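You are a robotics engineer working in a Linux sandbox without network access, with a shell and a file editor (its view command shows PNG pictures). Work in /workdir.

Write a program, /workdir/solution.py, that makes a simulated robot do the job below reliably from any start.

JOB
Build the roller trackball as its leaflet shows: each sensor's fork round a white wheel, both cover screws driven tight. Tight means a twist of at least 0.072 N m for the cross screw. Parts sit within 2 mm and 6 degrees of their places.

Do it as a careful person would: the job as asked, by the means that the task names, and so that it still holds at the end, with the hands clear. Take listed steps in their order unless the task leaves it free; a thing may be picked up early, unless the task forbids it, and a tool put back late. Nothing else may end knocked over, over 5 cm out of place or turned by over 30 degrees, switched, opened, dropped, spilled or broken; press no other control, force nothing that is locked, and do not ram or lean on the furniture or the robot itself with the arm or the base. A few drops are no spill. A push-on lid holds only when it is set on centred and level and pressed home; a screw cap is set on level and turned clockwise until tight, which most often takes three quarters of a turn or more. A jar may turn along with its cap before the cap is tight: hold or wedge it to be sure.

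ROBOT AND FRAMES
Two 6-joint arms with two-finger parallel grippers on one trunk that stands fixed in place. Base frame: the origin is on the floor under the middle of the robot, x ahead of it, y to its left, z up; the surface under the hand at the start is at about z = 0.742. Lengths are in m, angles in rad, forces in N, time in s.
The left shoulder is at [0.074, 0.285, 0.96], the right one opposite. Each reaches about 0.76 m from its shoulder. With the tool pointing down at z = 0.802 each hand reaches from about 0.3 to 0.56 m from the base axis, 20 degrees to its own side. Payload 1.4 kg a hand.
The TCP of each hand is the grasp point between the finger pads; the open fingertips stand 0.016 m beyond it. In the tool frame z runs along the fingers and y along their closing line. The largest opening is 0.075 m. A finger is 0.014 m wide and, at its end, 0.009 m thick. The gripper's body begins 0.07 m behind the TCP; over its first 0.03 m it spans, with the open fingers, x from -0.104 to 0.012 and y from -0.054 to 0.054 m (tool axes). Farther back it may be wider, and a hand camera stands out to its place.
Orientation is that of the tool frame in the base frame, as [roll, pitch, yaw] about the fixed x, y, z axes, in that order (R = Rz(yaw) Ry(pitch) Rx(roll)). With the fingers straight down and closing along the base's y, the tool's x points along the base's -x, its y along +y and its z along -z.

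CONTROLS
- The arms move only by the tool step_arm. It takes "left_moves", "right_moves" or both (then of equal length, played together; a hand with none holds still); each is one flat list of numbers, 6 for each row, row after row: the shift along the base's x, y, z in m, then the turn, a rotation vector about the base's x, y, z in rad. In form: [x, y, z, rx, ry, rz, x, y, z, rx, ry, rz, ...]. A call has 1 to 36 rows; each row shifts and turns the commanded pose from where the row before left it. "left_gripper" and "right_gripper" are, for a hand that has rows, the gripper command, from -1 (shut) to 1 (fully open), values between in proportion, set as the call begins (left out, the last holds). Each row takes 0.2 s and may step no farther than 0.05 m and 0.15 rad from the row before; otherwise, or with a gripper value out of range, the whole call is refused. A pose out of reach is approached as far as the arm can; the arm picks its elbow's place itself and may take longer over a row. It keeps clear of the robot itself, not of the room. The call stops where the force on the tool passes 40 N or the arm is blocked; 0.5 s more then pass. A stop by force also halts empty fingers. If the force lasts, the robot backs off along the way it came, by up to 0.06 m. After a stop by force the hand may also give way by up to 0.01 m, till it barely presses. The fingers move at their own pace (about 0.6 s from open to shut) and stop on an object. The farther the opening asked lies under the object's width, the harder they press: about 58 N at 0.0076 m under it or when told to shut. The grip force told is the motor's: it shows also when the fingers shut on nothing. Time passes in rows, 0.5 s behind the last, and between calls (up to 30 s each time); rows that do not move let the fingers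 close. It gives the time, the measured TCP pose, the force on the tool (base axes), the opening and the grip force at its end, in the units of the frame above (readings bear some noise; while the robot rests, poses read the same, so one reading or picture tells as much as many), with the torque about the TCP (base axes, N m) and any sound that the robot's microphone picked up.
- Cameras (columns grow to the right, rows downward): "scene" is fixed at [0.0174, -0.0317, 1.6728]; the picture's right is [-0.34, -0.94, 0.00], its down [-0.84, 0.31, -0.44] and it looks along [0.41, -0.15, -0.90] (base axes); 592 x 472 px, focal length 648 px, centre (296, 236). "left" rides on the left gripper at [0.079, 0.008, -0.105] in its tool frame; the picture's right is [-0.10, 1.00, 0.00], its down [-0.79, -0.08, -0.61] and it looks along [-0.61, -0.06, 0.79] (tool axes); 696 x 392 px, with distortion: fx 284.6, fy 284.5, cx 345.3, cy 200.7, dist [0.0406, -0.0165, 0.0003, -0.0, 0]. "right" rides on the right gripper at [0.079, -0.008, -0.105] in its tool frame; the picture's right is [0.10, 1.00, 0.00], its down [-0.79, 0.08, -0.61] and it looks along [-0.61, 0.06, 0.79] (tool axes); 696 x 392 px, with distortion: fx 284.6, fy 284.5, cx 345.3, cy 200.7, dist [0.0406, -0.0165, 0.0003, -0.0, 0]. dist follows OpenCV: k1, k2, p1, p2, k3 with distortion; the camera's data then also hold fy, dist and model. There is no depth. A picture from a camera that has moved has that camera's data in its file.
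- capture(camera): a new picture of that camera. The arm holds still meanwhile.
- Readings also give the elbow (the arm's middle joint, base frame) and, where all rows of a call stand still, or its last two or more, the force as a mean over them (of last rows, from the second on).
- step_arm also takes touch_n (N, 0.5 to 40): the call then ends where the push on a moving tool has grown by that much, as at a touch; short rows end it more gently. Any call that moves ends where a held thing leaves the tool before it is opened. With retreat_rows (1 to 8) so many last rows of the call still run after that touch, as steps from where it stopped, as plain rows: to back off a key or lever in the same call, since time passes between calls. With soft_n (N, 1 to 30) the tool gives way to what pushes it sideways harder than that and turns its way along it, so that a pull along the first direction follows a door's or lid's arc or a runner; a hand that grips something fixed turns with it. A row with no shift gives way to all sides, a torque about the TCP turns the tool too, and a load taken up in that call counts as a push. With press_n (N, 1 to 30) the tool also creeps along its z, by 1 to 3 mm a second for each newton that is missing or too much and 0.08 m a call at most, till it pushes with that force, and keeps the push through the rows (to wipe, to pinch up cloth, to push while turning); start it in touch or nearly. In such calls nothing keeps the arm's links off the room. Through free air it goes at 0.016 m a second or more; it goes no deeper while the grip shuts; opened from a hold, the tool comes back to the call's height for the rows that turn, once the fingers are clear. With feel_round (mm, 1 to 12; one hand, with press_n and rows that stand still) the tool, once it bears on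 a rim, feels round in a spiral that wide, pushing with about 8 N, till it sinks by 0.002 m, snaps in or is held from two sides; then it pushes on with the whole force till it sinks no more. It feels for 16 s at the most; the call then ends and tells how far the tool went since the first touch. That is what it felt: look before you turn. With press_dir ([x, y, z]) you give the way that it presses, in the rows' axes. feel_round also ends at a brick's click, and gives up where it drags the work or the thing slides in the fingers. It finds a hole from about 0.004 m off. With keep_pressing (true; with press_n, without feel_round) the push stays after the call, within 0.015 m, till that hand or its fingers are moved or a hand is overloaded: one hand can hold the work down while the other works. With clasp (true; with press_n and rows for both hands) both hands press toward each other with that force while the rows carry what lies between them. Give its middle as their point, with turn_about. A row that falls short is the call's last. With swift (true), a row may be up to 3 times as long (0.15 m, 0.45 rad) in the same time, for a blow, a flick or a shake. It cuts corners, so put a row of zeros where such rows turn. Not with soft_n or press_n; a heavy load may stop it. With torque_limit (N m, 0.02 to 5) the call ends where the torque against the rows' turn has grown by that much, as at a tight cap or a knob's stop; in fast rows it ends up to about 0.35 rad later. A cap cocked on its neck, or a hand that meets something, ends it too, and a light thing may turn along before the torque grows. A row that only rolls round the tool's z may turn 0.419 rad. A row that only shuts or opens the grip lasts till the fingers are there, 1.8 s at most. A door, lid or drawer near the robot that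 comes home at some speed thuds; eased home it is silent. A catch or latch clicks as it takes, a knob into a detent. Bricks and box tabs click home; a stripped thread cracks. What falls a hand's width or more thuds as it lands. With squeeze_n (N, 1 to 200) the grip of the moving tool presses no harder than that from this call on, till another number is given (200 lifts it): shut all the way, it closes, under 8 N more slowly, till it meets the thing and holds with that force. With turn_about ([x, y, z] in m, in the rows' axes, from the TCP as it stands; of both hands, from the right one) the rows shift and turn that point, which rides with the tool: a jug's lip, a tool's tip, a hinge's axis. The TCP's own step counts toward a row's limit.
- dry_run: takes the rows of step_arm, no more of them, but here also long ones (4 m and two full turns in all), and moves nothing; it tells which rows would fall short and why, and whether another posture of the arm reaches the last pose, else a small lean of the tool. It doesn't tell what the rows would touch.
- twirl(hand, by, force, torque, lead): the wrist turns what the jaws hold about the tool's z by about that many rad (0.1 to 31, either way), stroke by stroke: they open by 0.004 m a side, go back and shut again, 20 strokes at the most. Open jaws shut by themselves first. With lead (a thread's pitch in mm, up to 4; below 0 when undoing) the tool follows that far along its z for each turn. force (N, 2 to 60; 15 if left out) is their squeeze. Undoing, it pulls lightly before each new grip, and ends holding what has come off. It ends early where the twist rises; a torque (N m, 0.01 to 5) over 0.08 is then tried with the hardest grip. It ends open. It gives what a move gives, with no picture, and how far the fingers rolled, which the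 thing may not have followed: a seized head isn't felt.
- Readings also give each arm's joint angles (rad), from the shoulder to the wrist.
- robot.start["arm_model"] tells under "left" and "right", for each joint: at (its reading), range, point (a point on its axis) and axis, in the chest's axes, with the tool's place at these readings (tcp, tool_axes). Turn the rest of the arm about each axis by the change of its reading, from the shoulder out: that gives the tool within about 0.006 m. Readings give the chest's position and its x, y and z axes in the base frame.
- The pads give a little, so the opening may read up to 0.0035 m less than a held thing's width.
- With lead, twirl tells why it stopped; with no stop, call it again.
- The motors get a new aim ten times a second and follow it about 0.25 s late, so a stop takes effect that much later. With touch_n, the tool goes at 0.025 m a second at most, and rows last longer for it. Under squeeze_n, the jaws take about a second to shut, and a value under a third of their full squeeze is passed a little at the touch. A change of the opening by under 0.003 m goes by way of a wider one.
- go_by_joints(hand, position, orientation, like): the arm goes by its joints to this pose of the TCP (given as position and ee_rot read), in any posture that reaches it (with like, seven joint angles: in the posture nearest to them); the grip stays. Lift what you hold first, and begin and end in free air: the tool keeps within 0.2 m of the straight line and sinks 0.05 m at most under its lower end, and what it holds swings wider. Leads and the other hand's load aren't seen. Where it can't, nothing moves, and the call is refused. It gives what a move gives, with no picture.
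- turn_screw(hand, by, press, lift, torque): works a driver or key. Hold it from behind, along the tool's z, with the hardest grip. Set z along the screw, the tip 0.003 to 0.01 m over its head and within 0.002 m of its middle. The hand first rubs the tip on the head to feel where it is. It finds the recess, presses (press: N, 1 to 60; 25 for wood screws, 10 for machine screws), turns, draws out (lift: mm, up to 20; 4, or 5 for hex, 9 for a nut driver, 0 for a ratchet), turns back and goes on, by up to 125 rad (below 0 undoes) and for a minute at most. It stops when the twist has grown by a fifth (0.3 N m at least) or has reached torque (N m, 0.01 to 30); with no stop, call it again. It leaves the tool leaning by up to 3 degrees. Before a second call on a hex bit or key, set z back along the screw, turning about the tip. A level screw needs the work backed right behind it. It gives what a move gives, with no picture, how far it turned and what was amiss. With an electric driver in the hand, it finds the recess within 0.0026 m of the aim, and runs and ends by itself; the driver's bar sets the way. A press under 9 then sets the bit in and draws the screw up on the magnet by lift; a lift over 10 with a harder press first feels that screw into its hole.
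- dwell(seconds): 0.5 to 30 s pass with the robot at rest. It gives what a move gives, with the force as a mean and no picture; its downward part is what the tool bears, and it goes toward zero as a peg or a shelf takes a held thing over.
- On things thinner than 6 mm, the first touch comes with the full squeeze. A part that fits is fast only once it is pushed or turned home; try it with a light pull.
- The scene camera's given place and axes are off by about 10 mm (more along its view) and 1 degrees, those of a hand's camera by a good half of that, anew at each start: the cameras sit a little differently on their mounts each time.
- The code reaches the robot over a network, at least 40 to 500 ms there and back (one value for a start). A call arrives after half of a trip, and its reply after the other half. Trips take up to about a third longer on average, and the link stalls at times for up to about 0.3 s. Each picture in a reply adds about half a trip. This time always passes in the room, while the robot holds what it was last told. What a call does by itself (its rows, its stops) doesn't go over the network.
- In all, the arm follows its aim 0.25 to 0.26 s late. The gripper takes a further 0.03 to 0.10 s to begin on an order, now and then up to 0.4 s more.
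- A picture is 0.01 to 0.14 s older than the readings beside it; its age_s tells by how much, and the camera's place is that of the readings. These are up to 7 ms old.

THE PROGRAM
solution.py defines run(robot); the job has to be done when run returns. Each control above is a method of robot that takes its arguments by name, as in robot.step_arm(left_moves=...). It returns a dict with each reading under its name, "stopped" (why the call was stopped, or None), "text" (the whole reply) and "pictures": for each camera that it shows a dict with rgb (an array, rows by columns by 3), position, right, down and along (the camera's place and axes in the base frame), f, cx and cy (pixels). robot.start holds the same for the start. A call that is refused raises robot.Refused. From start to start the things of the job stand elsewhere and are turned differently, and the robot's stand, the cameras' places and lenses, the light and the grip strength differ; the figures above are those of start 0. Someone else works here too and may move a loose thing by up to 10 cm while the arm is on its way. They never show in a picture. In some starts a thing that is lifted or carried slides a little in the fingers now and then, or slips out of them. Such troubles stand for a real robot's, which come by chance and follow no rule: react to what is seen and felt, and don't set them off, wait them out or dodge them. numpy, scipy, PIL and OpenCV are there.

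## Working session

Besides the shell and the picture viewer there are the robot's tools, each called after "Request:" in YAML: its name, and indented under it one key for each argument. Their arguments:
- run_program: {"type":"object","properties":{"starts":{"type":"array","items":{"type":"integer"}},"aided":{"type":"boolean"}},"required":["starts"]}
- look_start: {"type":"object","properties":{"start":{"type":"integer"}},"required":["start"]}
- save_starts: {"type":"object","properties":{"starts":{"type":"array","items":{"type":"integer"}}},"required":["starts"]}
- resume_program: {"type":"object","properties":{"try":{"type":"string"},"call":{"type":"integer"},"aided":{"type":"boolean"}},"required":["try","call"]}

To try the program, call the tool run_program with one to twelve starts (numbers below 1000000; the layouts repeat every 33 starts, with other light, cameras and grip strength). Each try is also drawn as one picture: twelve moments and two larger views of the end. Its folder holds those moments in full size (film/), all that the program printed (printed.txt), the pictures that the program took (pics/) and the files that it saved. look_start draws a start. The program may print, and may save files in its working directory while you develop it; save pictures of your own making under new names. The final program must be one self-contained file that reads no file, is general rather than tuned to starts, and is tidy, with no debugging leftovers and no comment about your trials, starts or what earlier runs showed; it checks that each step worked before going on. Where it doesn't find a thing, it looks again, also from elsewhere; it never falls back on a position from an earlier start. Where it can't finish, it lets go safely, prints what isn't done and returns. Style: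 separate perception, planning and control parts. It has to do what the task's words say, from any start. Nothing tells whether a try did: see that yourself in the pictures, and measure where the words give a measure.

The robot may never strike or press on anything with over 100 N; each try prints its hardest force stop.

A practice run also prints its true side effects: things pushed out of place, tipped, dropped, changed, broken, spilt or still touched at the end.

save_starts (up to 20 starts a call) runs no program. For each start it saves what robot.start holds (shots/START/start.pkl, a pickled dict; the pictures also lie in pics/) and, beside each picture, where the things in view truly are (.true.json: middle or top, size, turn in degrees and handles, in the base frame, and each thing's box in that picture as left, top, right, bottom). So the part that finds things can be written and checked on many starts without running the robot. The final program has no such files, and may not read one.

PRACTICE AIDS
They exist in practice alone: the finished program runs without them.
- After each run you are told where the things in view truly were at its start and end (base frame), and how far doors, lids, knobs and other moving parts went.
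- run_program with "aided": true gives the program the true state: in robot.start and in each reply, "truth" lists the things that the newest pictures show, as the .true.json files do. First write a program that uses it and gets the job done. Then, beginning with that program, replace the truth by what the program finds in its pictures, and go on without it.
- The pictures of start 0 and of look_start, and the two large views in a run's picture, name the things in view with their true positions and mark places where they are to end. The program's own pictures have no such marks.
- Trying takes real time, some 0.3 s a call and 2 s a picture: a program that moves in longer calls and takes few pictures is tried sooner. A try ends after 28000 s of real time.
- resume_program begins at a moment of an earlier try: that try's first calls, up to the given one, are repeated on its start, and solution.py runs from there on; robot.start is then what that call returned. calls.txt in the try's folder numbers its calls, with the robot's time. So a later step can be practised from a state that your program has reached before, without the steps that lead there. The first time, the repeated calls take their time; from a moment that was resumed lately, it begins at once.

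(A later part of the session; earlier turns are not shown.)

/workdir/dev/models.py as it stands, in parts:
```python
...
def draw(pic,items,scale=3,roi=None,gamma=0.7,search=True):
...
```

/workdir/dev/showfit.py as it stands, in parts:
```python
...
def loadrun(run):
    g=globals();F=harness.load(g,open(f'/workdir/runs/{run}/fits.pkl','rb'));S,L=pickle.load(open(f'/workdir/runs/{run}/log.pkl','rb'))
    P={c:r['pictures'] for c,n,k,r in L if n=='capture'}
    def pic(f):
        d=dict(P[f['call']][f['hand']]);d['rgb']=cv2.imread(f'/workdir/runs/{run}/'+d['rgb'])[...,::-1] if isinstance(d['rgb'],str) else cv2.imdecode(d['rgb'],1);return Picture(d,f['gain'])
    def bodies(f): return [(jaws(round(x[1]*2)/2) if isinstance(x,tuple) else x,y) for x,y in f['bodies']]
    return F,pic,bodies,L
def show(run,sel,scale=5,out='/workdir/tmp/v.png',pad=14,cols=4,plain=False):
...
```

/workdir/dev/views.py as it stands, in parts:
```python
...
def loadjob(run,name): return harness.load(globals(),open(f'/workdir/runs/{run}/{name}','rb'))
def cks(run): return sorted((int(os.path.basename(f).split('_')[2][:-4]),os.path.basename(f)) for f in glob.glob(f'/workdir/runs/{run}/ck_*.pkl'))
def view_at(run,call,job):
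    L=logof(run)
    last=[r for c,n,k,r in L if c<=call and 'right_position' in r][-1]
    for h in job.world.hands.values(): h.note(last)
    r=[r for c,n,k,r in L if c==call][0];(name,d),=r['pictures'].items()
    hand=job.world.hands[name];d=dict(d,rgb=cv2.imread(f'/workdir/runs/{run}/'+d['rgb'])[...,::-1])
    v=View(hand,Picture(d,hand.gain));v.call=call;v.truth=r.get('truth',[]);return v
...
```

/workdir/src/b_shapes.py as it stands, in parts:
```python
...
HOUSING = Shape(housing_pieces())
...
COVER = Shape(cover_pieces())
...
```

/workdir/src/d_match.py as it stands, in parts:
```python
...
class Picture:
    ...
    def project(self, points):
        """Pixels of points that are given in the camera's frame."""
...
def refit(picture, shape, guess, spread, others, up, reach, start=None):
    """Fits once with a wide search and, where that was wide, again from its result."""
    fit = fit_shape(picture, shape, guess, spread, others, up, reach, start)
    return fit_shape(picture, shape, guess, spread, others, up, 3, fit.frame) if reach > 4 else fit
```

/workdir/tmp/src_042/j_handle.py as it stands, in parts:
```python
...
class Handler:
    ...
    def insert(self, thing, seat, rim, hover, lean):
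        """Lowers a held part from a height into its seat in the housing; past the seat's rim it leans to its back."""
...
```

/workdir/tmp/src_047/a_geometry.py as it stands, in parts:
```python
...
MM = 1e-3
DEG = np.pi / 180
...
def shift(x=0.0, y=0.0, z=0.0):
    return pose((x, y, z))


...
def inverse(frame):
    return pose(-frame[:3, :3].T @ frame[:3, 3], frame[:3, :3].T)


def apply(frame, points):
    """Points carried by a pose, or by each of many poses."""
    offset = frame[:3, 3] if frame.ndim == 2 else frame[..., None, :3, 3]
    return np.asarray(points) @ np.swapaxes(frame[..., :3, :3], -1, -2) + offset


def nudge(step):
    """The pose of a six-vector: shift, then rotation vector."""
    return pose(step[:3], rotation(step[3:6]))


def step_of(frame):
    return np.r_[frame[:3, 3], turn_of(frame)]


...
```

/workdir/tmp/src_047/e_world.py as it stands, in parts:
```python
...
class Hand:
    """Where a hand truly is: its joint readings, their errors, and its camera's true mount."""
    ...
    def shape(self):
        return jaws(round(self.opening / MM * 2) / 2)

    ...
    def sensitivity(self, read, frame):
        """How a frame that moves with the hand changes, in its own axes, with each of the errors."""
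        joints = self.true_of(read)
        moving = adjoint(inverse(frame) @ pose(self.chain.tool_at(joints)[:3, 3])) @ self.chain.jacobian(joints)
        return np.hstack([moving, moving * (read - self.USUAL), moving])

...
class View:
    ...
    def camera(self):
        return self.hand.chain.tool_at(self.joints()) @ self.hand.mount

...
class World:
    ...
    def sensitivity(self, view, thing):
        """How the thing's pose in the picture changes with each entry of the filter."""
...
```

```bash
cd /workdir; ls runs | tail -26 | tr '\n' ' '; echo; for r in runs/046_* runs/047_*; do echo "$r"; awk '/^== 6/{p=1} /^== 7/{p=0} p' $r/trace.txt | grep -E "obs housing|SIDE|seats|!!|release" | awk '{ if ($2=="obs") printf "h%s/%s%s ", $5,$6,($4=="ok"?"":"F"); else if ($2=="SIDE") printf "S%s ", ($4=="ok"?"":"F"); else if ($1=="seats") {printf "\n   %s\n", $0} else if ($1=="release") printf "R%s %s %s %s %s %s ", $4,$5,$6,$7,$8,$9; else printf "\n   %s\n", substr($0,1,90)}' | cut -c1-330 | head -8; done
```

```text
045_start143 045_start148 046_start145 046_start146 046_start147 046_start150 046_start152 046_start155 046_start158 046_start159 046_start160 046_start162 046_start163 046_start164 047_start165 047_start166 047_start167 047_start168 047_start169 047_start170 047_start171 047_start172 047_start173 047_start175 047_start177 047_start184 
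runs/046_start145
h0.21/n56F h0.57/n587 S h0.16/n62F h0.37/n158F 
   !! #278 put the cover on: the housing is not where it was expected
h0.46/n628F h0.63/n1141 h0.63/n446 h0.00/n0F h0.12/n152F h0.22/n376F h0.60/n1153 h0.50/n316F h0.00/n0F h0.25/n70F h0.55/n478 S h0.09/n36F h0.42/n142 SF h0.34/n143F h0.59/n499 S h0.27/n124F h0.53/n192 S h0.44/n183 h0.59/n520 S h0.27/n103F h0.46/n130 S h0.51/n190 h0.60/n512 S h0.32/n128F h0.52/n214 S R[-0.1 -0.4 21.5 -0.3 1.6 0.1]
     seats cover: 0.72 n389 | 0.73 n393 | 0.76 n456 | 0.74 n443
runs/046_start146
h0.70/n733 h0.61/n442 h0.41/n107 h0.75/n173 R[-1.1 -2.5 21.5 -0.2 0.3 0.2] h0.60/n144 
     seats cover: 0.74 n434 | 0.73 n395
runs/046_start147
h0.67/n617 h0.56/n466 h0.38/n156F 
   !! #330 put the cover on: the housing is not where it was expected
h0.79/n432 h0.46/n795F h0.49/n756F h0.72/n128 h0.14/n231F h0.30/n480F h0.54/n941 h0.52/n424F h0.00/n0F h0.41/n169 h0.47/n372 S h0.60/n139 h0.44/n110 S R[-0.7 0.9 21.0 0.1 -0.4 0.1] h0.71/n164 h0.55/n107 
     seats cover: 0.76 n482 | 0.76 n483 | 0.68 n396 | 0.65 n377
runs/046_start150
h0.63/n556 h0.60/n470 h0.43/n186 h0.47/n179 S h0.61/n142 h0.24/n30F S h0.43/n189 h0.29/n106F S h0.70/n165 h0.44/n56 S R[-0.6 -0.1 20.8 0.1 0.2 0.1] h0.73/n167 h1.00/n70 
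     seats cover: 0.74 n464 | 0.75 n464 | 0.71 n225 | 0.72 n225
runs/046_start152
h0.63/n127 h0.45/n381 S h0.80/n213 h0.43/n152 S R[-0.4 0.3 21.1 -0.2 -0.2 180.0] h0.75/n44 h0.88/n121 
     seats cover: 0.75 n416 | 0.75 n415 | 0.73 n420 | 0.75 n435
runs/046_start155
runs/046_start158
h0.38/n97F h0.49/n437 S h0.30/n81F h0.31/n127F 
   !! #313 put the cover on: the housing is not where it was expected
h0.53/n859F h0.90/n38 h0.00/n0F h0.00/n0F h0.38/n209F h0.12/n221F h0.41/n589F h0.39/n651F h0.65/n101 h0.39/n99F h0.46/n441 S h0.45/n95 h0.49/n189 S R[-0.1 -0.2 21.1 0.2 -0.2 179.8] h0.25/n31F h0.80/n107 
     seats cover: 0.66 n405 | 0.66 n404 | 0.69 n421 | 0.69 n419
runs/046_start159
h0.29/n118F h0.58/n422 S h0.45/n133 h0.35/n109F S R[0.7 1.1 21.0 -0.2 0.3 179.8] h0.35/n48F h0.76/n137 
     seats cover: 0.70 n386 | 0.72 n396 | 0.61 n342 | 0.64 n345
runs/046_start160
h0.65/n444 h0.44/n131 h0.55/n546 S h0.69/n219 h0.64/n331 S R[-0.5 -0.4 20.5 0.0 0.4 -0.0] h0.57/n91 h0.39/n139F 
     seats cover: 0.77 n471 | 0.77 n471 | 0.69 n442 | 0.74 n427
runs/046_start162
h0.35/n85F h0.58/n506 S h0.17/n68F h0.58/n265 S h0.39/n94F h0.58/n577 S h0.68/n129 h0.41/n205 SF R[-0.7 -0.7 23.1 -0.2 0.4 -0.1] h0.58/n86 h0.70/n225 
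     seats cover: 0.70 n382 | 0.71 n378 | 0.63 n417 | 0.66 n412
runs/046_start163
h0.75/n703 h0.63/n491 h0.39/n154F h0.40/n169 S h0.70/n183 h0.80/n92 S R[-0.9 0.6 20.7 -0.3 0.3 0.0] h0.66/n151 h0.90/n122 
     seats cover: 0.77 n482 | 0.77 n482 | 0.69 n248 | 0.68 n209
runs/046_start164
h0.70/n581 h0.66/n453 h0.50/n138 h0.59/n602 S h0.55/n218 h0.45/n300 S R[-0.2 -0.9 20.9 -0.4 0.4 -0.2] h0.47/n65 h0.98/n183 
     seats cover: 0.69 n393 | 0.69 n387 | 0.64 n445 | 0.59 n324
runs/047_start165
runs/047_start166
runs/047_start167
h0.35/n94F h0.19/n166F 
   !! #365 put the cover on: the housing is not where it was expected
h0.58/n1014 h0.67/n708 h0.00/n0F h0.00/n0F h0.10/n134F h0.29/n504F h0.83/n548 h0.63/n928 h0.57/n832 h0.37/n98F h0.27/n238 SF h0.81/n108 h0.65/n174 S R[-0.0 0.9 20.6 -0.1 -0.1 179.9] h0.50/n120 h0.43/n158 
     seats cover: 0.38 n225 | 0.79 n386 | 0.24 n152 | 0.66 n319

   !! #415 put the cover on: the cover is not where it was expected

      in close > fit_all > fit_one_of > run > check_seats
runs/047_start168
runs/047_start169
h0.57/n596 h0.54/n431 h0.23/n99F h0.66/n472 S h0.22/n51F h0.57/n222 S R[0.2 0.0 20.9 0.1 0.0 0.1] h0.36/n52F h0.96/n126 
     seats cover: 0.71 n385 | 0.71 n387 | 0.62 n257 | 0.62 n211
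runs/047_start170
h0.55/n452 h0.53/n376 h0.34/n108F h0.53/n202 S h0.71/n112 h0.30/n38F S h0.57/n180 h0.52/n194 S h0.43/n103 h0.26/n31F S R[-1.4 -2.3 20.6 -0.5 -0.0 -0.1] h0.50/n116 h0.98/n67 
     seats cover: 0.65 n363 | 0.64 n350 | 0.68 n210 | 0.70 n188
runs/047_start171
h0.57/n556 h0.52/n330F h0.36/n162 h0.59/n549 S h0.60/n169 h0.57/n288 S R[-0.4 0.1 20.9 -0.4 0.2 -179.9] h0.75/n173 h0.79/n177 
     seats cover: 0.65 n401 | 0.67 n400 | 0.77 n470 | 0.75 n456
runs/047_start172
h0.69/n758 h0.56/n499 h0.52/n225 h0.60/n548 S h0.61/n143 h0.40/n127 S R[1.0 0.7 21.1 -1.7 -0.3 179.8] h0.68/n137 h0.98/n132 
     seats cover: 0.74 n457 | 0.74 n457 | 0.68 n387 | 0.69 n390
runs/047_start173
runs/047_start175

   !! #255 put the cover on: PRACTICE DROP of cover at [ 335. -154.  840.]
h0.14/n148F h0.16/n235F h0.26/n176F h0.36/n420F h0.31/n356F h0.55/n736 h0.77/n516 
   !! #287 put the cover on: cannot find the cover
h0.08/n95F h0.17/n224F h0.24/n168F h0.25/n262F h0.26/n362F h0.51/n654F h0.62/n498 
   !! #321 put the cover on: cannot find the cover
h0.14/n150F h0.17/n233F h0.16/n226F h0.31/n420F h0.30/n494F h0.37/n303F h0.55/n770 
   !! #355 put the cover on: cannot find the cover
runs/047_start177
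h0.65/n744 h0.58/n471 h0.00/n0F h0.68/n692 S h0.00/n0F h0.51/n246 S h0.00/n0F h0.72/n737 S h0.00/n0F h0.48/n198 S R[-0.3 -1.0 21.0 0.1 -0.3 -179.7] h0.00/n0F h0.98/n149 
     seats cover: 0.66 n312 | 0.67 n319 | 0.88 n617 | 0.87 n607
runs/047_start184
h0.59/n592 h0.54/n384 h0.31/n149 h0.53/n450 S h0.58/n87 h0.67/n205 SF R[-0.9 0.9 20.6 -0.1 0.2 0.1] h0.49/n117 h0.96/n291 
     seats cover: 0.73 n461 | 0.73 n463 | 0.79 n457 | 0.78 n359
```

```bash
cd /workdir; cat dev/showfit.py; cat dev/views.py; sed -n 95,184p src/d_match.py
```

```text
"""usage: showfit.py run name call,call,... [scale]: draws fits of a run"""
import sys;sys.path.insert(0,'/workdir/dev')
from lib import *
import harness
def loadrun(run):
    g=globals();F=harness.load(g,open(f'/workdir/runs/{run}/fits.pkl','rb'));S,L=pickle.load(open(f'/workdir/runs/{run}/log.pkl','rb'))
    P={c:r['pictures'] for c,n,k,r in L if n=='capture'}
    def pic(f):
        d=dict(P[f['call']][f['hand']]);d['rgb']=cv2.imread(f'/workdir/runs/{run}/'+d['rgb'])[...,::-1] if isinstance(d['rgb'],str) else cv2.imdecode(d['rgb'],1);return Picture(d,f['gain'])
    def bodies(f): return [(jaws(round(x[1]*2)/2) if isinstance(x,tuple) else x,y) for x,y in f['bodies']]
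    return F,pic,bodies,L
def show(run,sel,scale=5,out='/workdir/tmp/v.png',pad=14,cols=4,plain=False):
    F,pic,bodies,L=loadrun(run);ims=[]
    for name,c in sel:
        for f in F:
            if f['call']==c and f['name'].startswith(name):
                p=pic(f);px=p.project(apply(f['frame'],f['shape'].corners));roi=[*np.maximum(px.min(0)-pad,0).astype(int),*(px.max(0)+pad).astype(int)]
                s=min(scale,420/max(roi[2]-roi[0],roi[3]-roi[1]))
                for n in ((0,1) if plain else (1,)):
                    im=draw(p,[(f['shape'],f['frame'],f['up'])]+bodies(f),s,roi,show=n) if n else cv2.resize((255*np.clip(p.rgb[roi[1]:roi[3],roi[0]:roi[2],::-1],0,1)**.7).astype(np.uint8),None,fx=s,fy=s,interpolation=cv2.INTER_CUBIC)
                    cv2.putText(im,f'#{c}',(2,14),0,.5,(0,255,255),1);ims.append(im)
                break
    h=max(i.shape[0] for i in ims);w=max(i.shape[1] for i in ims);cols=min(cols,len(ims));rows=-(-len(ims)//cols);M=np.zeros((rows*h,cols*w,3),np.uint8)
    for k,i in enumerate(ims): M[k//cols*h:k//cols*h+i.shape[0],k%cols*w:k%cols*w+i.shape[1]]=i
    cv2.imwrite(out,M)
if __name__=='__main__':
    show(sys.argv[1],[(sys.argv[2],int(c)) for c in sys.argv[3].split(',')],plain=len(sys.argv)>4)
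"""Rebuild a View of a past run: v=view_at(run,call) with a job loaded from the nearest checkpoint"""
import sys;sys.path.insert(0,'/workdir/dev')
from lib import *
import harness,re
_L={}
def logof(run):
    if run not in _L:
        _L.clear();_L[run]=pickle.load(open(f'/workdir/runs/{run}/log.pkl','rb'))[1]
    return _L[run]
def loadjob(run,name): return harness.load(globals(),open(f'/workdir/runs/{run}/{name}','rb'))
def cks(run): return sorted((int(os.path.basename(f).split('_')[2][:-4]),os.path.basename(f)) for f in glob.glob(f'/workdir/runs/{run}/ck_*.pkl'))
def view_at(run,call,job):
    L=logof(run)
    last=[r for c,n,k,r in L if c<=call and 'right_position' in r][-1]
    for h in job.world.hands.values(): h.note(last)
    r=[r for c,n,k,r in L if c==call][0];(name,d),=r['pictures'].items()
    hand=job.world.hands[name];d=dict(d,rgb=cv2.imread(f'/workdir/runs/{run}/'+d['rgb'])[...,::-1])
    v=View(hand,Picture(d,hand.gain));v.call=call;v.truth=r.get('truth',[]);return v
PAL=np.array([(0,0,0),(200,200,200),(60,60,60),(255,255,255),(255,80,0),(0,200,0),(0,0,255),(0,200,255)],np.uint8)
def crop(im,px,r=60): 
    px=np.clip(np.rint(px).astype(int),0,[695,391]);return cv2.copyMakeBorder(im,r,r,r,r,0)[px[1]:px[1]+2*r,px[0]:px[0]+2*r]
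def rgb8(v): return (255*np.clip(v.picture.rgb[...,::-1],0,1)**.7).astype(np.uint8)
def sheet(ims,cols=6,out='/workdir/tmp/v.png'):
    ims=list(ims)
    while len(ims)%cols: ims.append(ims[0]*0)
    cv2.imwrite(out,np.vstack([np.hstack(ims[i:i+cols]) for i in range(0,len(ims),cols)]))
def idents(run):
    return [(int(l.split()[0][1:]),np.array([float(x) for x in re.search(r'\[(.*)\]',l).group(1).split()])*MM,float(l.split()[-2])) for l in open(f'/workdir/runs/{run}/trace.txt') if ' identify ' in l]
    def response(self, reach, blur):
        """How well the picture shows each edge, at offsets along its normal; in shadow, a change of hue will do."""
        offsets = np.arange(-reach - 1, reach + 1.01, 0.5)
        line = self.pixels[:, None] + offsets[None, :, None] * self.normals[:, None]
        along = self.normals[:, None, ::-1] * [1, -1]
        profile = sum(self.picture.sample(line + k * along, blur) for k in (-0.9, 0, 0.9)) / 3
        slope = (profile[:, 2:] - profile[:, :-2]) * (1 + blur) / (0.25 + profile.mean((1, 2)))[:, None, None]
        hue = self.change - self.change.mean(1, keepdims=True)
        vivid = np.linalg.norm(hue, axis=1) > 0.35
        response = np.einsum("nkc,nc->nk", slope, self.change)
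        response[vivid] = np.maximum(response[vivid], 1.5 * np.einsum("nkc,nc->nk", slope[vivid], unit(hue[vivid])))
        response[self.shiny] = np.linalg.norm(slope[self.shiny], axis=2)
        return offsets[1:-1], response

    def search(self, reach, blur):
        """Finds each edge's nearest strong match: sets its offset (pixels) and its weight."""
        offsets, response = self.response(reach, blur)
        left, middle, right = response[:, :-2], response[:, 1:-1], response[:, 2:]
        merit = np.where((middle >= left) & (middle > right), np.clip(middle, 0, 0.6), 0)
        best = (merit * np.exp(-0.5 * (offsets[1:-1] / (0.7 * reach)) ** 2)).argmax(1)
        rows = np.arange(len(best))
        left, middle, right = left[rows, best], middle[rows, best], right[rows, best]
        self.offsets = offsets[1:-1][best] + np.clip(0.25 * (right - left) / np.maximum(2 * middle - left - right, 1e-6), -0.5, 0.5)
        self.weights = np.clip((merit[rows, best] - 0.04) / 0.16, 0, 1)
        self.targets = self.pixels + self.offsets[:, None] * self.normals

    def best_shift(self, reach):
        """The shift of the whole outline, in pixels, at which the picture agrees with it most."""
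        offsets, response = self.response(int(1.42 * reach) + 1, 1.0)
        response = np.clip(response, -0.1, 0.3)
        grid = np.array(list(itertools.product(np.arange(-reach, reach + 0.1), repeat=2)))
        column = np.rint((self.normals @ grid.T - offsets[0]) * 2).astype(int)
        merit = np.take_along_axis(response, column, 1).sum(0)
        return grid[(merit * (1 - 0.1 * (grid ** 2).sum(1) / reach ** 2)).argmax()]

    def misfit(self, frame):
        """Residuals (pixels) at a pose, and their derivatives by a step in the shape's own frame."""
        points = apply(frame, self.points)
        residuals = ((self.picture.project(points) - self.targets) * self.normals).sum(1)
        scaled = self.normals * self.picture.focal / points[:, 2:]
        gradient = np.c_[scaled, -(scaled * points[:, :2]).sum(1) / points[:, 2]] @ frame[:3, :3]
        return residuals, np.c_[gradient, np.cross(self.points, gradient)]


class Fit:
    """A shape's pose in a camera's frame, how sure it is, and what share of its edges was found."""

    def __init__(self, frame, information=np.zeros((6, 6)), share=0.0, count=0):
        self.frame, self.information, self.share, self.count = frame, information, share, count


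def fit_shape(picture, shape, guess, spread, others=(), up=None, reach=6, start=None):
    """Refines a guessed pose; spread is its uncertainty (six values or a covariance, own frame)."""
    up = guess[:3, 2] if up is None else up
    prior = np.linalg.inv(np.diag(np.square(spread)) if np.ndim(spread) == 1 else spread)
    frame, swell = guess if start is None else start, 0.0
    for stage, (width, blur) in enumerate([(4, 1.0) if reach else (2, 0.6), (2.5, 0.6), (1.5, 0.0), (1.5, 0.0)]):
        edges = Edges(picture, shape, frame, others, up)
        if len(edges.index) < 8:
            return Fit(guess)
        slid = np.zeros(len(edges.index))
        if stage == 0 and reach > 2:
            slide = edges.best_shift(reach)
            edges.pixels, slid = edges.pixels + slide, edges.normals @ slide
        edges.search(width, blur)
        polarity = np.where(edges.shiny, 0, edges.change.sum(1) / np.sqrt(3))
        noise = 0.25 * np.sqrt(1 + len(edges.index) / 25) * (1 + blur)
        for iteration in range(5):
            residuals, slopes = edges.misfit(frame)
            residuals = residuals + swell * polarity
            judged = residuals + slid if iteration == 0 else residuals
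            weights = edges.weights / (1 + (judged / (0.3 * width)) ** 2) ** 2 / noise ** 2
            slopes = np.c_[slopes, polarity]
            normal = slopes.T @ (slopes * weights[:, None])
            pull = slopes.T @ (residuals * weights) + np.r_[prior @ step_of(inverse(guess) @ frame), swell * 25]
            normal[6, 6] += 25
            information = normal[:6, :6] - np.outer(normal[6, :6], normal[6, :6]) / normal[6, 6]
            normal[:6, :6] += prior
            step = -np.linalg.solve(normal, pull)
            frame, swell = frame @ nudge(step), swell + step[6]
    found = edges.weights * (np.abs(residuals) < 0.8)
    return Fit(frame, information, found.mean() / shape.clarity, found.sum())


def refit(picture, shape, guess, spread, others, up, reach, start=None):
    """Fits once with a wide search and, where that was wide, again from its result."""
    fit = fit_shape(picture, shape, guess, spread, others, up, reach, start)
    return fit_shape(picture, shape, guess, spread, others, up, 3, fit.frame) if reach > 4 else fit
```

```bash
cd /workdir; cat > tmp/t110.py <<'E'
# weak housing fits at the cover step: does a multi-start search do better?
import sys;sys.path.insert(0,'/workdir/dev')
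from showfit import *
ims=[]
for run in sys.argv[1:]:
    F,pic,bodies,L=loadrun(run)
    for f in F:
        if f['name']!='housing' or not any(x is COVER for x,y in f['bodies'] if not isinstance(x,tuple)): continue
        cv=[y for x,y in f['bodies'] if x is COVER][0]
        rel=(inverse(f['guess'])@cv)[:3,3]
        if np.linalg.norm(rel[:2])>0.02 or rel[2]<0.06: continue
        p=pic(f);b=bodies(f);sp=f['spread']
        doubt=np.sqrt(np.diag(sp)[:3].max());reach=int(np.clip(2.5*doubt*p.focal[0]/np.linalg.norm(f['guess'][:3,3]),3,16))
        a=refit(p,HOUSING,f['guess'],sp,b,f['up'],reach)
        if a.share>0.45 or a.count<20: continue
        size=np.repeat([1,np.ptp(HOUSING.corners,axis=0).max()/3],3)
        out=[]
        for scale,rc in((1,8),(4,8),(1,3)):
            s2=sp*scale
            values,vectors=np.linalg.eigh(s2*np.outer(size,size))
            steps=[share*np.sqrt(values[k])*vectors[:,k]/size for k in(3,4,5) for share in(-1.2,-.6,.6,1.2)]
            m=max((refit(p,HOUSING,f['guess'],s2,b,f['up'],rc,f['guess']@nudge(s)) for s in steps),key=lambda x:x.count)
            out.append(f"{m.share:.2f} n{m.count:.0f} {np.round(step_of(inverse(f['guess'])@m.frame)[:3]/MM,1)}")
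        print(run,f['call'],f['hand'],f'doubt {doubt/MM:.1f} {a.share:.2f} n{a.count:.0f}',np.round(step_of(inverse(f['guess'])@a.frame)[:3]/MM,1),'|',' | '.join(out))
E
python tmp/t110.py 046_start145 046_start158 046_start159 046_start162 047_start167
```

```text
046_start145 274 right doubt 0.8 0.21 n56 [0.8 0.4 0.4] | 0.21 n57 [0.8 0.4 0.4] | 0.28 n76 [1.1 0.7 0.6] | 0.21 n57 [0.8 0.4 0.4]
046_start145 317 right doubt 3.7 0.25 n70 [ 0.1  3.3 -1. ] | 0.34 n107 [-6.5 -1.5  2.2] | 0.35 n111 [-6.5 -1.4  1.9] | 0.33 n106 [-6.5 -1.5  2.2]
046_start145 325 right doubt 0.8 0.34 n143 [-0.9  0.3 -0.3] | 0.35 n147 [-0.9  0.4 -0.3] | 0.27 n114 [-0.2  1.  -0.3] | 0.35 n147 [-0.9  0.4 -0.3]
046_start145 337 right doubt 1.1 0.44 n183 [-0.6  0.8 -0.9] | 0.31 n117 [2.6 0.1 1. ] | 0.45 n191 [-4.2  2.7 -1.2] | 0.44 n184 [-0.6  0.8 -0.9]
046_start158 309 right doubt 0.9 0.38 n97 [-1.  -0.3 -0.7] | 0.39 n99 [-1.  -0.3 -0.8] | 0.47 n117 [-1.   0.  -0.4] | 0.39 n99 [-1.  -0.3 -0.8]
046_start158 351 right doubt 0.8 0.39 n99 [-0.9 -0.3 -0.8] | 0.40 n100 [-0.9 -0.2 -0.7] | 0.41 n103 [-1.   0.  -0.5] | 0.40 n102 [-0.9 -0.3 -0.8]
046_start159 269 right doubt 0.4 0.29 n118 [-0.4 -0.1 -0.1] | 0.30 n121 [-0.4 -0.1 -0.1] | 0.29 n119 [-0.5 -0.1 -0.2] | 0.30 n121 [-0.4 -0.1 -0.1]
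046_start162 307 right doubt 1.8 0.35 n85 [3.4 0.6 0.6] | 0.35 n86 [3.4 0.6 0.6] | 0.34 n138 [ 3.8  5.5 -1.7] | 0.35 n85 [3.4 0.6 0.6]
046_start162 317 right doubt 1.5 0.39 n94 [2.1 0.3 0.1] | 0.39 n95 [2.2 0.3 0.2] | 0.38 n94 [ 2.3  0.3 -0.6] | 0.39 n96 [1.8 0.3 0.2]
047_start167 364 right doubt 1.2 0.35 n94 [ 0.9 -0.8  1. ] | 0.35 n94 [ 0.9 -0.8  1. ] | 0.34 n93 [ 0.8 -0.8  0.7] | 0.35 n94 [ 0.9 -0.8  1. ]
047_start167 365 left doubt 2.5 0.19 n167 [-2.1 -2.5  0.1] | 0.20 n176 [-5.3 -1.8 -1.1] | 0.29 n252 [-6.4 -2.2 -0.8] | 0.28 n256 [-1.7  2.6 -1.1]
047_start167 403 right doubt 1.2 0.37 n98 [ 0.5 -0.3  0.4] | 0.37 n98 [ 0.5 -0.3  0.4] | 0.37 n100 [ 0.5 -0.3  0.1] | 0.37 n98 [ 0.5 -0.3  0.4]
047_start167 404 left doubt 1.1 0.27 n240 [ 0.   1.1 -0.8] | 0.22 n183 [-4.6 -3.2 -0.2] | 0.29 n256 [-3.2  1.6 -3. ] | 0.27 n242 [ 0.   1.1 -0.7]
047_start167 438 left doubt 0.7 0.24 n213 [-0.7 -0.  -0.2] | 0.24 n213 [-0.6  0.1 -0.2] | 0.27 n235 [-4.9 -2.6 -0.7] | 0.24 n215 [-0.7 -0.  -0.2]
```

```bash
cd /workdir; python - <<'E'
import sys;sys.path.insert(0,'/workdir/dev')
from showfit import *
show('047_start167',[('housing',404),('housing',403)],plain=True,cols=2)
E
```

```text
(no output)
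```

View /workdir/tmp/v.png

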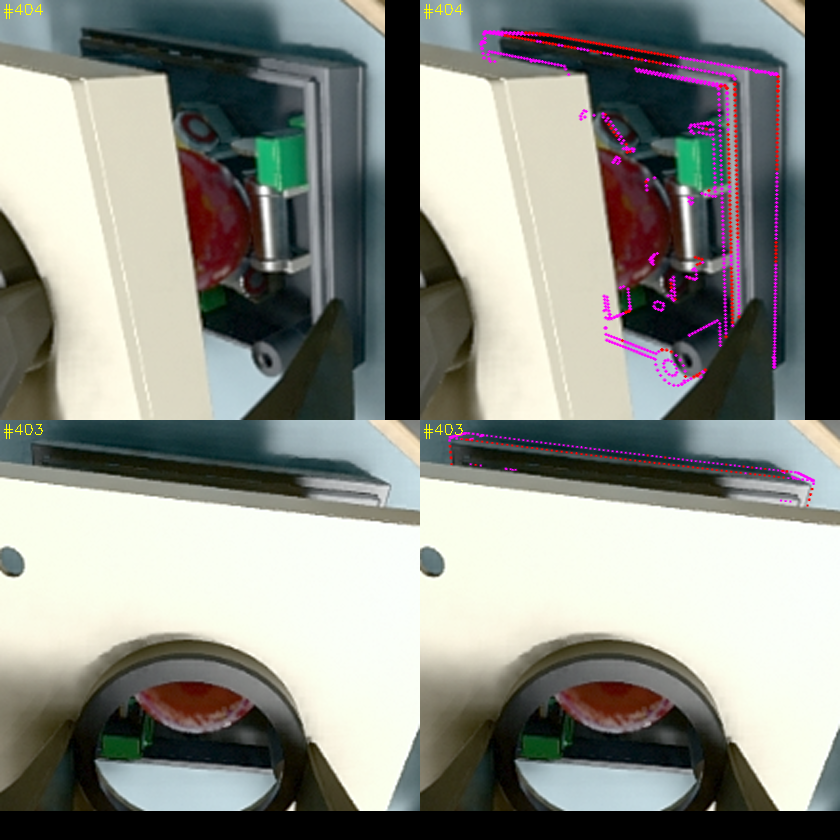

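```bash
cd /workdir; cat > tmp/t111.py <<'E'
import sys;sys.path.insert(0,'/workdir/dev')
from showfit import *
run='047_start167'
F,pic,bodies,L=loadrun(run)
for f in F:
    if f['name']!='housing' or f['call'] not in (365,404,438): continue
    p=pic(f);b=bodies(f);sp=f['spread']
    for s,r in ((3,8),(5,16),(8,24)):
        s2=sp+np.diag(np.square([s*MM,s*MM,s*MM/2,.2*DEG*s,.2*DEG*s,.3*DEG*s]))
        out=[]
        for dx,dy in [(0,0),(1,0),(-1,0),(0,1),(0,-1)]:
            m=refit(p,HOUSING,f['guess'],s2,b,f['up'],r,f['guess']@shift(dx*s*MM,dy*s*MM,0))
            out.append(f"{m.share:.2f} n{m.count:.0f} {np.round(step_of(inverse(f['guess'])@m.frame)/[MM,MM,MM,DEG,DEG,DEG],1)}")
        print(f['call'],s,r,max(out))
E
python tmp/t111.py; grep -n -E "^  #(36[0-5]|39[5-9]|40[0-9]) " runs/047_start167/trace.txt | cut -c1-130
```

```text
365 3 8 0.34 n300 [-6.1 -2.2 -2.  -0.3 -0.4  0.5]
365 5 16 0.34 n309 [-6.2 -2.4 -1.8 -0.6 -0.5  0.5]
365 8 24 0.45 n434 [-1.2  3.  -6.2 -0.5 -1.9  0.4]
404 3 8 0.39 n340 [-4.5 -3.1 -1.6 -0.1 -0.6  0.4]
404 5 16 0.49 n424 [-1.2  0.2 -4.1  0.3 -2.   1.1]
404 8 24 0.46 n434 [-0.2  1.1 -4.8 -1.3 -2.5 -0. ]
438 3 8 0.39 n340 [-5.  -2.8 -1.9 -0.5 -0.1  0.1]
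438 5 16 0.49 n444 [-0.2  1.7 -5.5  0.  -1.6  0.3]
438 8 24 0.53 n508 [ 1.5  2.4 -8.4 -1.  -1.1 -0.5]
529:  #361 r move20 err [-1.2 -0.1 2.6 0.2 0.3 -0.1] at [ 347.4 -101.4  861.5]
530:  #363 l move21 err [-1.1 1.4 -0.6 0.3 0.0 -0.1] at [264.6  24.3 814.9]
531:  #364 obs screwdriver ok 0.60 n84 [-0.6 0.1 -0.0 0.1 0.2 -0.2]
532:  #364 obs housing FAIL 0.35 n94 [0.9 -0.8 1.0 -0.0 -0.0 0.1]
533:  #365 obs rest ok 0.79 n42 [1.4 0.9 2.6 0.4 0.1 -0.2]
534:  #365 obs screwdriver FAIL 0.33 n50 [1.0 4.8 0.2 0.3 -0.2 0.4]
535:  #365 obs housing FAIL 0.19 n166 [-2.1 -2.5 0.1 0.2 -0.1 -0.4]
548:  #395 l move6 err [0.8 -0.0 -1.4 0.1 -0.0 0.2] at [420.7 135.7 973.2]
568:  #396 obs housing ok 0.57 n832 [1.5 -0.0 1.5 0.1 -0.2 -0.1]
569:  #396 obs rest ok 0.88 n990 [-0.0 0.0 0.6 0.1 -0.0 -0.0]
570:  #396 obs screwdriver ok 0.82 n248 [0.3 -0.1 0.0 0.0 0.0 -0.1]
572:  #398 l move15 err [-0.8 -0.5 0.1 -0.1 -0.0 -0.1] at [249.2 419.5 980.1]
573:  #400 r move13 err [0.6 0.4 -0.4 0.1 0.1 -0.0] at [ 349.  -100.7  858.5]
574:  #402 l move21 err [-1.3 1.2 -2.1 0.4 0.5 -0.3] at [266.1  24.7 810.4]
575:  #403 obs screwdriver ok 0.65 n88 [-0.3 0.7 0.9 0.2 0.1 -0.1]
576:  #403 obs housing FAIL 0.37 n98 [0.5 -0.3 0.4 0.0 0.0 0.1]
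577:  #404 obs rest ok 0.65 n51 [-1.6 0.7 -0.2 0.2 0.3 0.0]
578:  #404 obs screwdriver FAIL 0.31 n48 [-1.5 2.1 0.9 0.1 -0.1 -0.2]
579:  #404 obs housing ok 0.27 n238 [0.0 1.1 -0.7 0.1 0.0 -0.0]
580:  #403 held cover 0.61 n355 | 0.61 n353 -> [0.0 0.0 -0.1 -0.1 -0.1 -0.1]
581:  #404 obs cover FAIL 0.19 n115 [-0.9 2.8 2.7 -0.1 -0.2 -0.1]
582:  #404 SIDE cover FAIL in tool [-0.0 -0.0 0.0 0.0 0.0 0.0] vs housing [-0.0 -0.0 0.0 0.0 0.0 -0.0]
583:  #405 r move11 err [-0.0 -0.6 -0.3 -0.2 0.2 -0.1] at [ 349.8 -100.8  810.2]
584:  #406 obs housing ok 0.81 n108 [1.7 2.9 1.8 0.5 -0.2 0.2]
585:  #407 obs rest FAIL 0.07 n17 [0.2 -0.1 -0.2 -0.0 0.0 -0.0]
586:  #407 obs screwdriver FAIL 0.32 n49 [-1.1 2.3 0.1 0.2 0.3 0.1]
587:  #407 obs housing ok 0.65 n174 [-0.4 -0.0 0.1 -0.1 0.0 0.1]
588:  #406 held cover 0.66 n384 | 0.66 n385
589:  #407 obs cover ok 0.69 n381 [0.3 -0.4 -3.1 0.1 -0.2 0.1]
590:  #407 SIDE cover ok in tool [-0.5 0.0 1.2 -0.2 0.2 -0.1] vs housing [0.4 -0.5 -2.8 0.2 -0.2 0.1]
591:  #408 r move1 err [-0.2 0.3 0.5 0.2 0.0 -0.0] at [ 347.4 -101.1  807.3]
592:  #409 r move1 err [0.1 -0.1 0.0 -0.0 0.0 -0.1] at [ 347.7 -101.5  807.3]
```

```bash
cd /workdir; cat > tmp/t111.py <<'E'
import sys;sys.path.insert(0,'/workdir/dev')
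from showfit import *
run='047_start167'
F,pic,bodies,L=loadrun(run);ims=[]
rng=np.random.default_rng(0)
for f in F:
    if f['name']!='housing' or f['call'] not in (365,404): continue
    p=pic(f);b=bodies(f);sp=f['spread']
    s2=sp*9+np.diag(np.square([3*MM,3*MM,3*MM,1*DEG,1*DEG,1*DEG]))
    out=[]
    for k in range(60):
        m=refit(p,HOUSING,f['guess'],s2,b,f['up'],8,f['guess']@nudge(rng.multivariate_normal(np.zeros(6),s2)))
        out.append((m.count,m.share,np.round(step_of(inverse(f['guess'])@m.frame)/[MM,MM,MM,DEG,DEG,DEG],1).tolist(),m))
    out.sort(key=lambda x:-x[0])
    for o in out[:4]: print(f['call'],round(o[0]),round(o[1],2),o[2])
    m=out[0][3];px=p.project(apply(m.frame,HOUSING.corners));roi=[*np.maximum(px.min(0)-14,0).astype(int),*(px.max(0)+14).astype(int)]
    ims.append(draw(p,[(HOUSING,m.frame,f['up'])]+b,2,roi,show=1))
h=max(i.shape[0] for i in ims);cv2.imwrite('tmp/v.png',np.hstack([cv2.copyMakeBorder(i,0,h-i.shape[0],0,0,0) for i in ims]))
E
python tmp/t111.py
```

```text
365 473 0.5 [-0.3, 3.3, -8.5, -0.5, -1.1, 0.4]
365 449 0.47 [-1.0, 3.2, -7.1, -0.3, -1.4, 0.5]
365 447 0.46 [-1.1, 3.1, -7.1, -0.3, -1.4, 0.5]
365 446 0.46 [-1.1, 3.1, -7.0, -0.3, -1.4, 0.5]
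404 445 0.5 [0.9, 1.6, -8.1, -0.9, -1.0, 0.1]
404 445 0.49 [1.0, 1.6, -8.1, -0.9, -1.0, 0.1]
404 444 0.49 [1.0, 1.6, -8.1, -0.9, -1.1, 0.1]
404 443 0.49 [0.9, 1.6, -8.1, -0.9, -1.0, 0.1]
```

View /workdir/tmp/v.png

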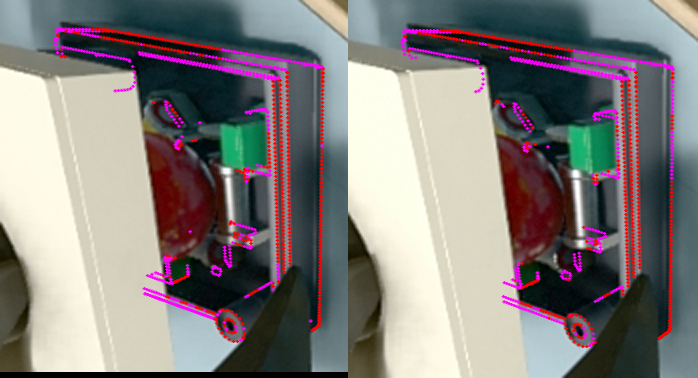

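```bash
cd /workdir; cat > tmp/t112.py <<'E'
import sys;sys.path.insert(0,'/workdir/dev')
from showfit import *
from views import *
import time
for run in sys.argv[1:]:
    F,pic,bodies,L=loadrun(run);job=loadjob(run,cks(run)[1][1]);n=0;t0=time.time();seen=set()
    for f in F:
        if f['name'] not in('housing','cover','rest') or (f['call'],f['name']) in seen or np.ndim(f['spread'])!=2: continue
        seen.add((f['call'],f['name']))
        if np.linalg.norm(f['guess'][:3,3])>0.21 or f['name']!='housing': continue
        p=pic(f);b=bodies(f);sp=f['spread'];S=f['shape']
        doubt=np.sqrt(np.diag(sp)[:3].max());reach=int(np.clip(2.5*doubt*p.focal[0]/np.linalg.norm(f['guess'][:3,3]),3,16))
        a=refit(p,S,f['guess'],sp,b,f['up'],reach)
        if a.share>0.5 or a.count<20: continue
        n+=1
        v=view_at(run,f['call'],job);J=v.hand.sensitivity(v.read,v.camera()@f['guess'])[:,12:]
        s2=sp+J@np.diag((3*Hand.PASSING)**2)@J.T
        size=np.repeat([1,np.ptp(S.corners,axis=0).max()/3],3)
        values,vectors=np.linalg.eigh(s2*np.outer(size,size))
        steps=[np.zeros(6)]+[share*np.sqrt(values[k])*vectors[:,k]/size for k in(3,4,5) for share in(-1.2,-.6,.6,1.2)]
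        m=max((refit(p,S,f['guess'],s2,b,f['up'],8,f['guess']@nudge(s)) for s in steps),key=lambda x:x.count)
        if m.count>1.2*a.count: print(run,f['call'],f['hand'][0],f'{a.share:.2f} n{a.count:.0f} -> {m.share:.2f} n{m.count:.0f}',np.round(step_of(inverse(a.frame)@m.frame)/[MM,MM,MM,DEG,DEG,DEG],1),flush=True)
    print(run,n,'weak',round(time.time()-t0))
E
(python tmp/t112.py 047_start167 047_start169 047_start170 047_start171 047_start172 > tmp/o1.txt 2>&1 &  python tmp/t112.py 046_start145 046_start147 046_start158 046_start162 047_start184 > tmp/o2.txt 2>&1; wait); cat tmp/o1.txt tmp/o2.txt | cut -c5-
```

```text
start167 420 r 0.03 n31 -> 0.07 n69 [ 4.8 -8.8 -4.2 -1.6 -0.5 -0.2]
start167 428 r 0.18 n25 -> 0.39 n114 [ 2.3 -0.9  2.7 -0.  -0.2 -0.3]
start167 3 weak 74
start169 264 r 0.22 n51 -> 0.77 n94 [ 2.4  1.6 10.5  0.4 -0.8 -0.1]
start169 3 weak 64
start170 465 r 0.43 n103 -> 0.34 n141 [-4.6 -5.4 -2.6 -1.   0.7  0.1]
start170 1 weak 40
start171 358 r 0.24 n250 -> 0.31 n315 [ 0.1 -0.1 -0.8 -0.3  0.4  0.1]
start171 4 weak 106
start172 0 weak 35
start145 277 r 0.16 n62 -> 0.32 n134 [ 1.9 -2.6 -2.  -0.2 -0.4  0.3]
start145 320 r 0.09 n36 -> 0.34 n148 [ 0.6  3.7 -9.9  0.5 -0.6 -0.3]
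start145 5 weak 113
start147 1 weak 36
start158 281 r 0.39 n385 -> 0.47 n469 [-0.1 -0.  -0.6  0.  -0.5  0.1]
start158 312 r 0.30 n81 -> 0.70 n226 [-0.3 -3.7 13.6 -0.1  1.7 -0.3]
start158 354 r 0.44 n94 -> 0.71 n163 [-0.3  3.   2.5  0.3 -0.  -0.6]
start158 10 weak 190
start162 310 r 0.17 n68 -> 0.36 n136 [-2.6 -2.   0.9 -0.3  0.2  0.5]
start162 1 weak 25
start184 5 weak 28
```

```bash
cd /workdir; cat dev/ed.py; cat src/c_chain.py | sed -n 1,86p; grep -n "leeway\|limits" src/*.py | grep -v "^src/c_chain"
```

```text
def sub(f,a,b,n=1):
    f='/workdir/src/'+f.removesuffix('.py')+'.py' if '/' not in f else f
    s=open(f).read();assert s.count(a)==n,(f,a,s.count(a));open(f,'w').write(s.replace(a,b))
def between(f,a,b,new):
    f='/workdir/src/'+f.removesuffix('.py')+'.py' if '/' not in f else f
    s=open(f).read();i=s.index(a);j=s.index(b,i) if b else len(s);open(f,'w').write(s[:i]+new+s[j:])
def app(f,new): open('/workdir/src/'+f if '/' not in f else f,'a').write(new)
def turns_about(axis, angles):
    k = skew(axis)
    return np.eye(3) + np.sin(angles)[..., None, None] * k + (1 - np.cos(angles))[..., None, None] * (k @ k)


def dot(a, b):
    return (a * b).sum(-1)


def angle_about(axis, a, b):
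    return np.arctan2(dot(axis, np.cross(a, b)), dot(a, b))


class Chain:
    """An arm's kinematics: a base yaw, three parallel pitch joints, a wrist yaw and a roll."""

    JOINTS = [0, 1, 3, 4, 5, 6]

    def __init__(self, model, chest):
        self.zero = np.array(model["at"])[self.JOINTS]
        self.limits = np.array(model["range"])[self.JOINTS]
        self.points = np.array(model["point"])[self.JOINTS] + chest
        self.axes = unit(np.array(model["axis"])[self.JOINTS])
        self.tool = pose(np.array(model["tcp"]) + chest, Rotation.from_matrix(np.array(model["tool_axes"]).T).as_matrix())
        self.base = self.points[0] * [1, 1, 0]
        wrist = self.points[5] + self.axes[5] * dot(self.points[4] - self.points[5], self.axes[5])
        self.wrist = apply(inverse(self.tool), wrist)
        self.shoulder = np.array([np.linalg.norm((self.points[1] - self.base)[:2]), self.points[1, 2]])
        self.links = np.linalg.norm(np.diff(self.points[1:4], axis=0), axis=1)
        side, across = self.plane(self.tool, wrist)[1:]
        self.knuckle = np.array([across, np.cross(across, side)]) @ (self.points[3] - wrist)
        self.signs = np.sign(dot(self.axes, np.array([UP, side, side, side, across, self.tool[:3, 2]])))
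        self.origin = self.angles(self.tool)
        self.limits[2, 0] = self.zero[2] - self.origin[2] + 0.2

    def plane(self, tool, wrist):
        """The arm's plane (outward and sideways) and the wrist yaw's axis."""
        outward = unit((wrist - self.base) * [1, 1, 0])
        side = np.cross(UP, outward)
        return outward, side, unit(np.cross(tool[..., :3, 2], side))

    def angles(self, tool):
        wrist = tool[..., :3, :3] @ self.wrist + tool[..., :3, 3]
        outward, side, across = self.plane(tool, wrist)
        knuckle = wrist + self.knuckle[0] * across + self.knuckle[1] * np.cross(across, side)
        reach = dot(knuckle - self.base, outward) - self.shoulder[0] + 1j * (knuckle[..., 2] - self.shoulder[1])
        upper, fore = self.links
        cosine = (np.abs(reach) ** 2 - upper ** 2 - fore ** 2) / (2 * upper * fore)
        elbow = np.arccos(np.clip(cosine, -1, 1))
        lift = -np.angle(reach * np.conj(upper + fore * np.exp(-1j * elbow)))
        return np.stack([np.arctan2(outward[..., 1], outward[..., 0]), lift, elbow,
                         angle_about(side, outward, across) - lift - elbow,
                         angle_about(across, side, tool[..., :3, 2]),
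                         angle_about(tool[..., :3, 2], across, -tool[..., :3, 0])], -1)

    def solve(self, tool):
        """Joint angles for one pose or many; they lie beyond their limits where it is out of reach."""
        joints = self.zero + self.signs * (self.angles(tool) - self.origin)
        middle = self.limits.mean(1)
        return middle + wrap(joints - middle)

    def forward(self, joints):
        """The tool's pose, and each joint's point and axis, for one set of angles or many."""
        matrix, offset = np.eye(3), np.zeros(np.shape(joints)[:-1] + (3,))
        points, axes = [], []
        for index, (point, axis) in enumerate(zip(self.points, self.axes)):
            points.append(matrix @ point + offset)
            matrix = matrix @ turns_about(axis, (joints - self.zero)[..., index])
            offset = points[-1] - matrix @ point
            axes.append(matrix @ axis)
        tool = np.zeros(offset.shape[:-1] + (4, 4)) + np.eye(4)
        tool[..., :3, :3], tool[..., :3, 3] = matrix @ self.tool[:3, :3], matrix @ self.tool[:3, 3] + offset
        return tool, np.stack(points, -2), np.stack(axes, -2)

    def tool_at(self, joints):
        return self.forward(joints)[0]

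    def jacobian(self, joints):
        tool, points, axes = self.forward(joints)
        return np.vstack([np.cross(axes, tool[:3, 3] - points).T, axes.T])

    def leeway(self, joints):
        """How far the nearest joint is from its limit; negative where out of reach."""
        return np.minimum(joints - self.limits[:, 0], self.limits[:, 1] - joints).min(-1)


src/h_plan.py:167:        """Grows toward the joints' limits, the robot's own stand and postures found barred; infinite beyond reach."""
src/h_plan.py:169:        leeway, costs = hand.chain.leeway(read), np.full(joints.shape[:-1], np.inf)
src/h_plan.py:170:        within = leeway > 0.06
src/h_plan.py:173:        costs[within] = (np.maximum(0.3 - leeway[within], 0) / 0.15) ** 2 \
src/h_plan.py:373:                      + 100 * (hand.chain.leeway(hand.read_of(tries)) < 0)).argmin()]
src/h_plan.py:381:        leeway = hand.chain.leeway(hand.read_of(hand.chain.solve(tools)))
src/h_plan.py:382:        return tools[np.minimum(leeway, 0.09).argmax()]
src/h_plan.py:386:        if hand.chain.leeway(hand.read_of(goal)) < -0.02:
src/i_arm.py:47:        for goal in self.chain.tool_at(np.clip(commands, *self.chain.limits.T)):
src/i_arm.py:105:        usual, leeway = np.c_[self.CENTRES, self.BANDS], np.c_[2 * self.SCATTER, 0.4 * self.BANDS]
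src/i_arm.py:106:        self.friction = np.clip(self.friction, usual - leeway, usual + leeway)
src/i_arm.py:134:        commands = np.clip(self.lead(path)[0], *self.chain.limits.T)
src/i_arm.py:146:        if self.chain.leeway(self.hand.read_of(path)).min() < -0.02:
```

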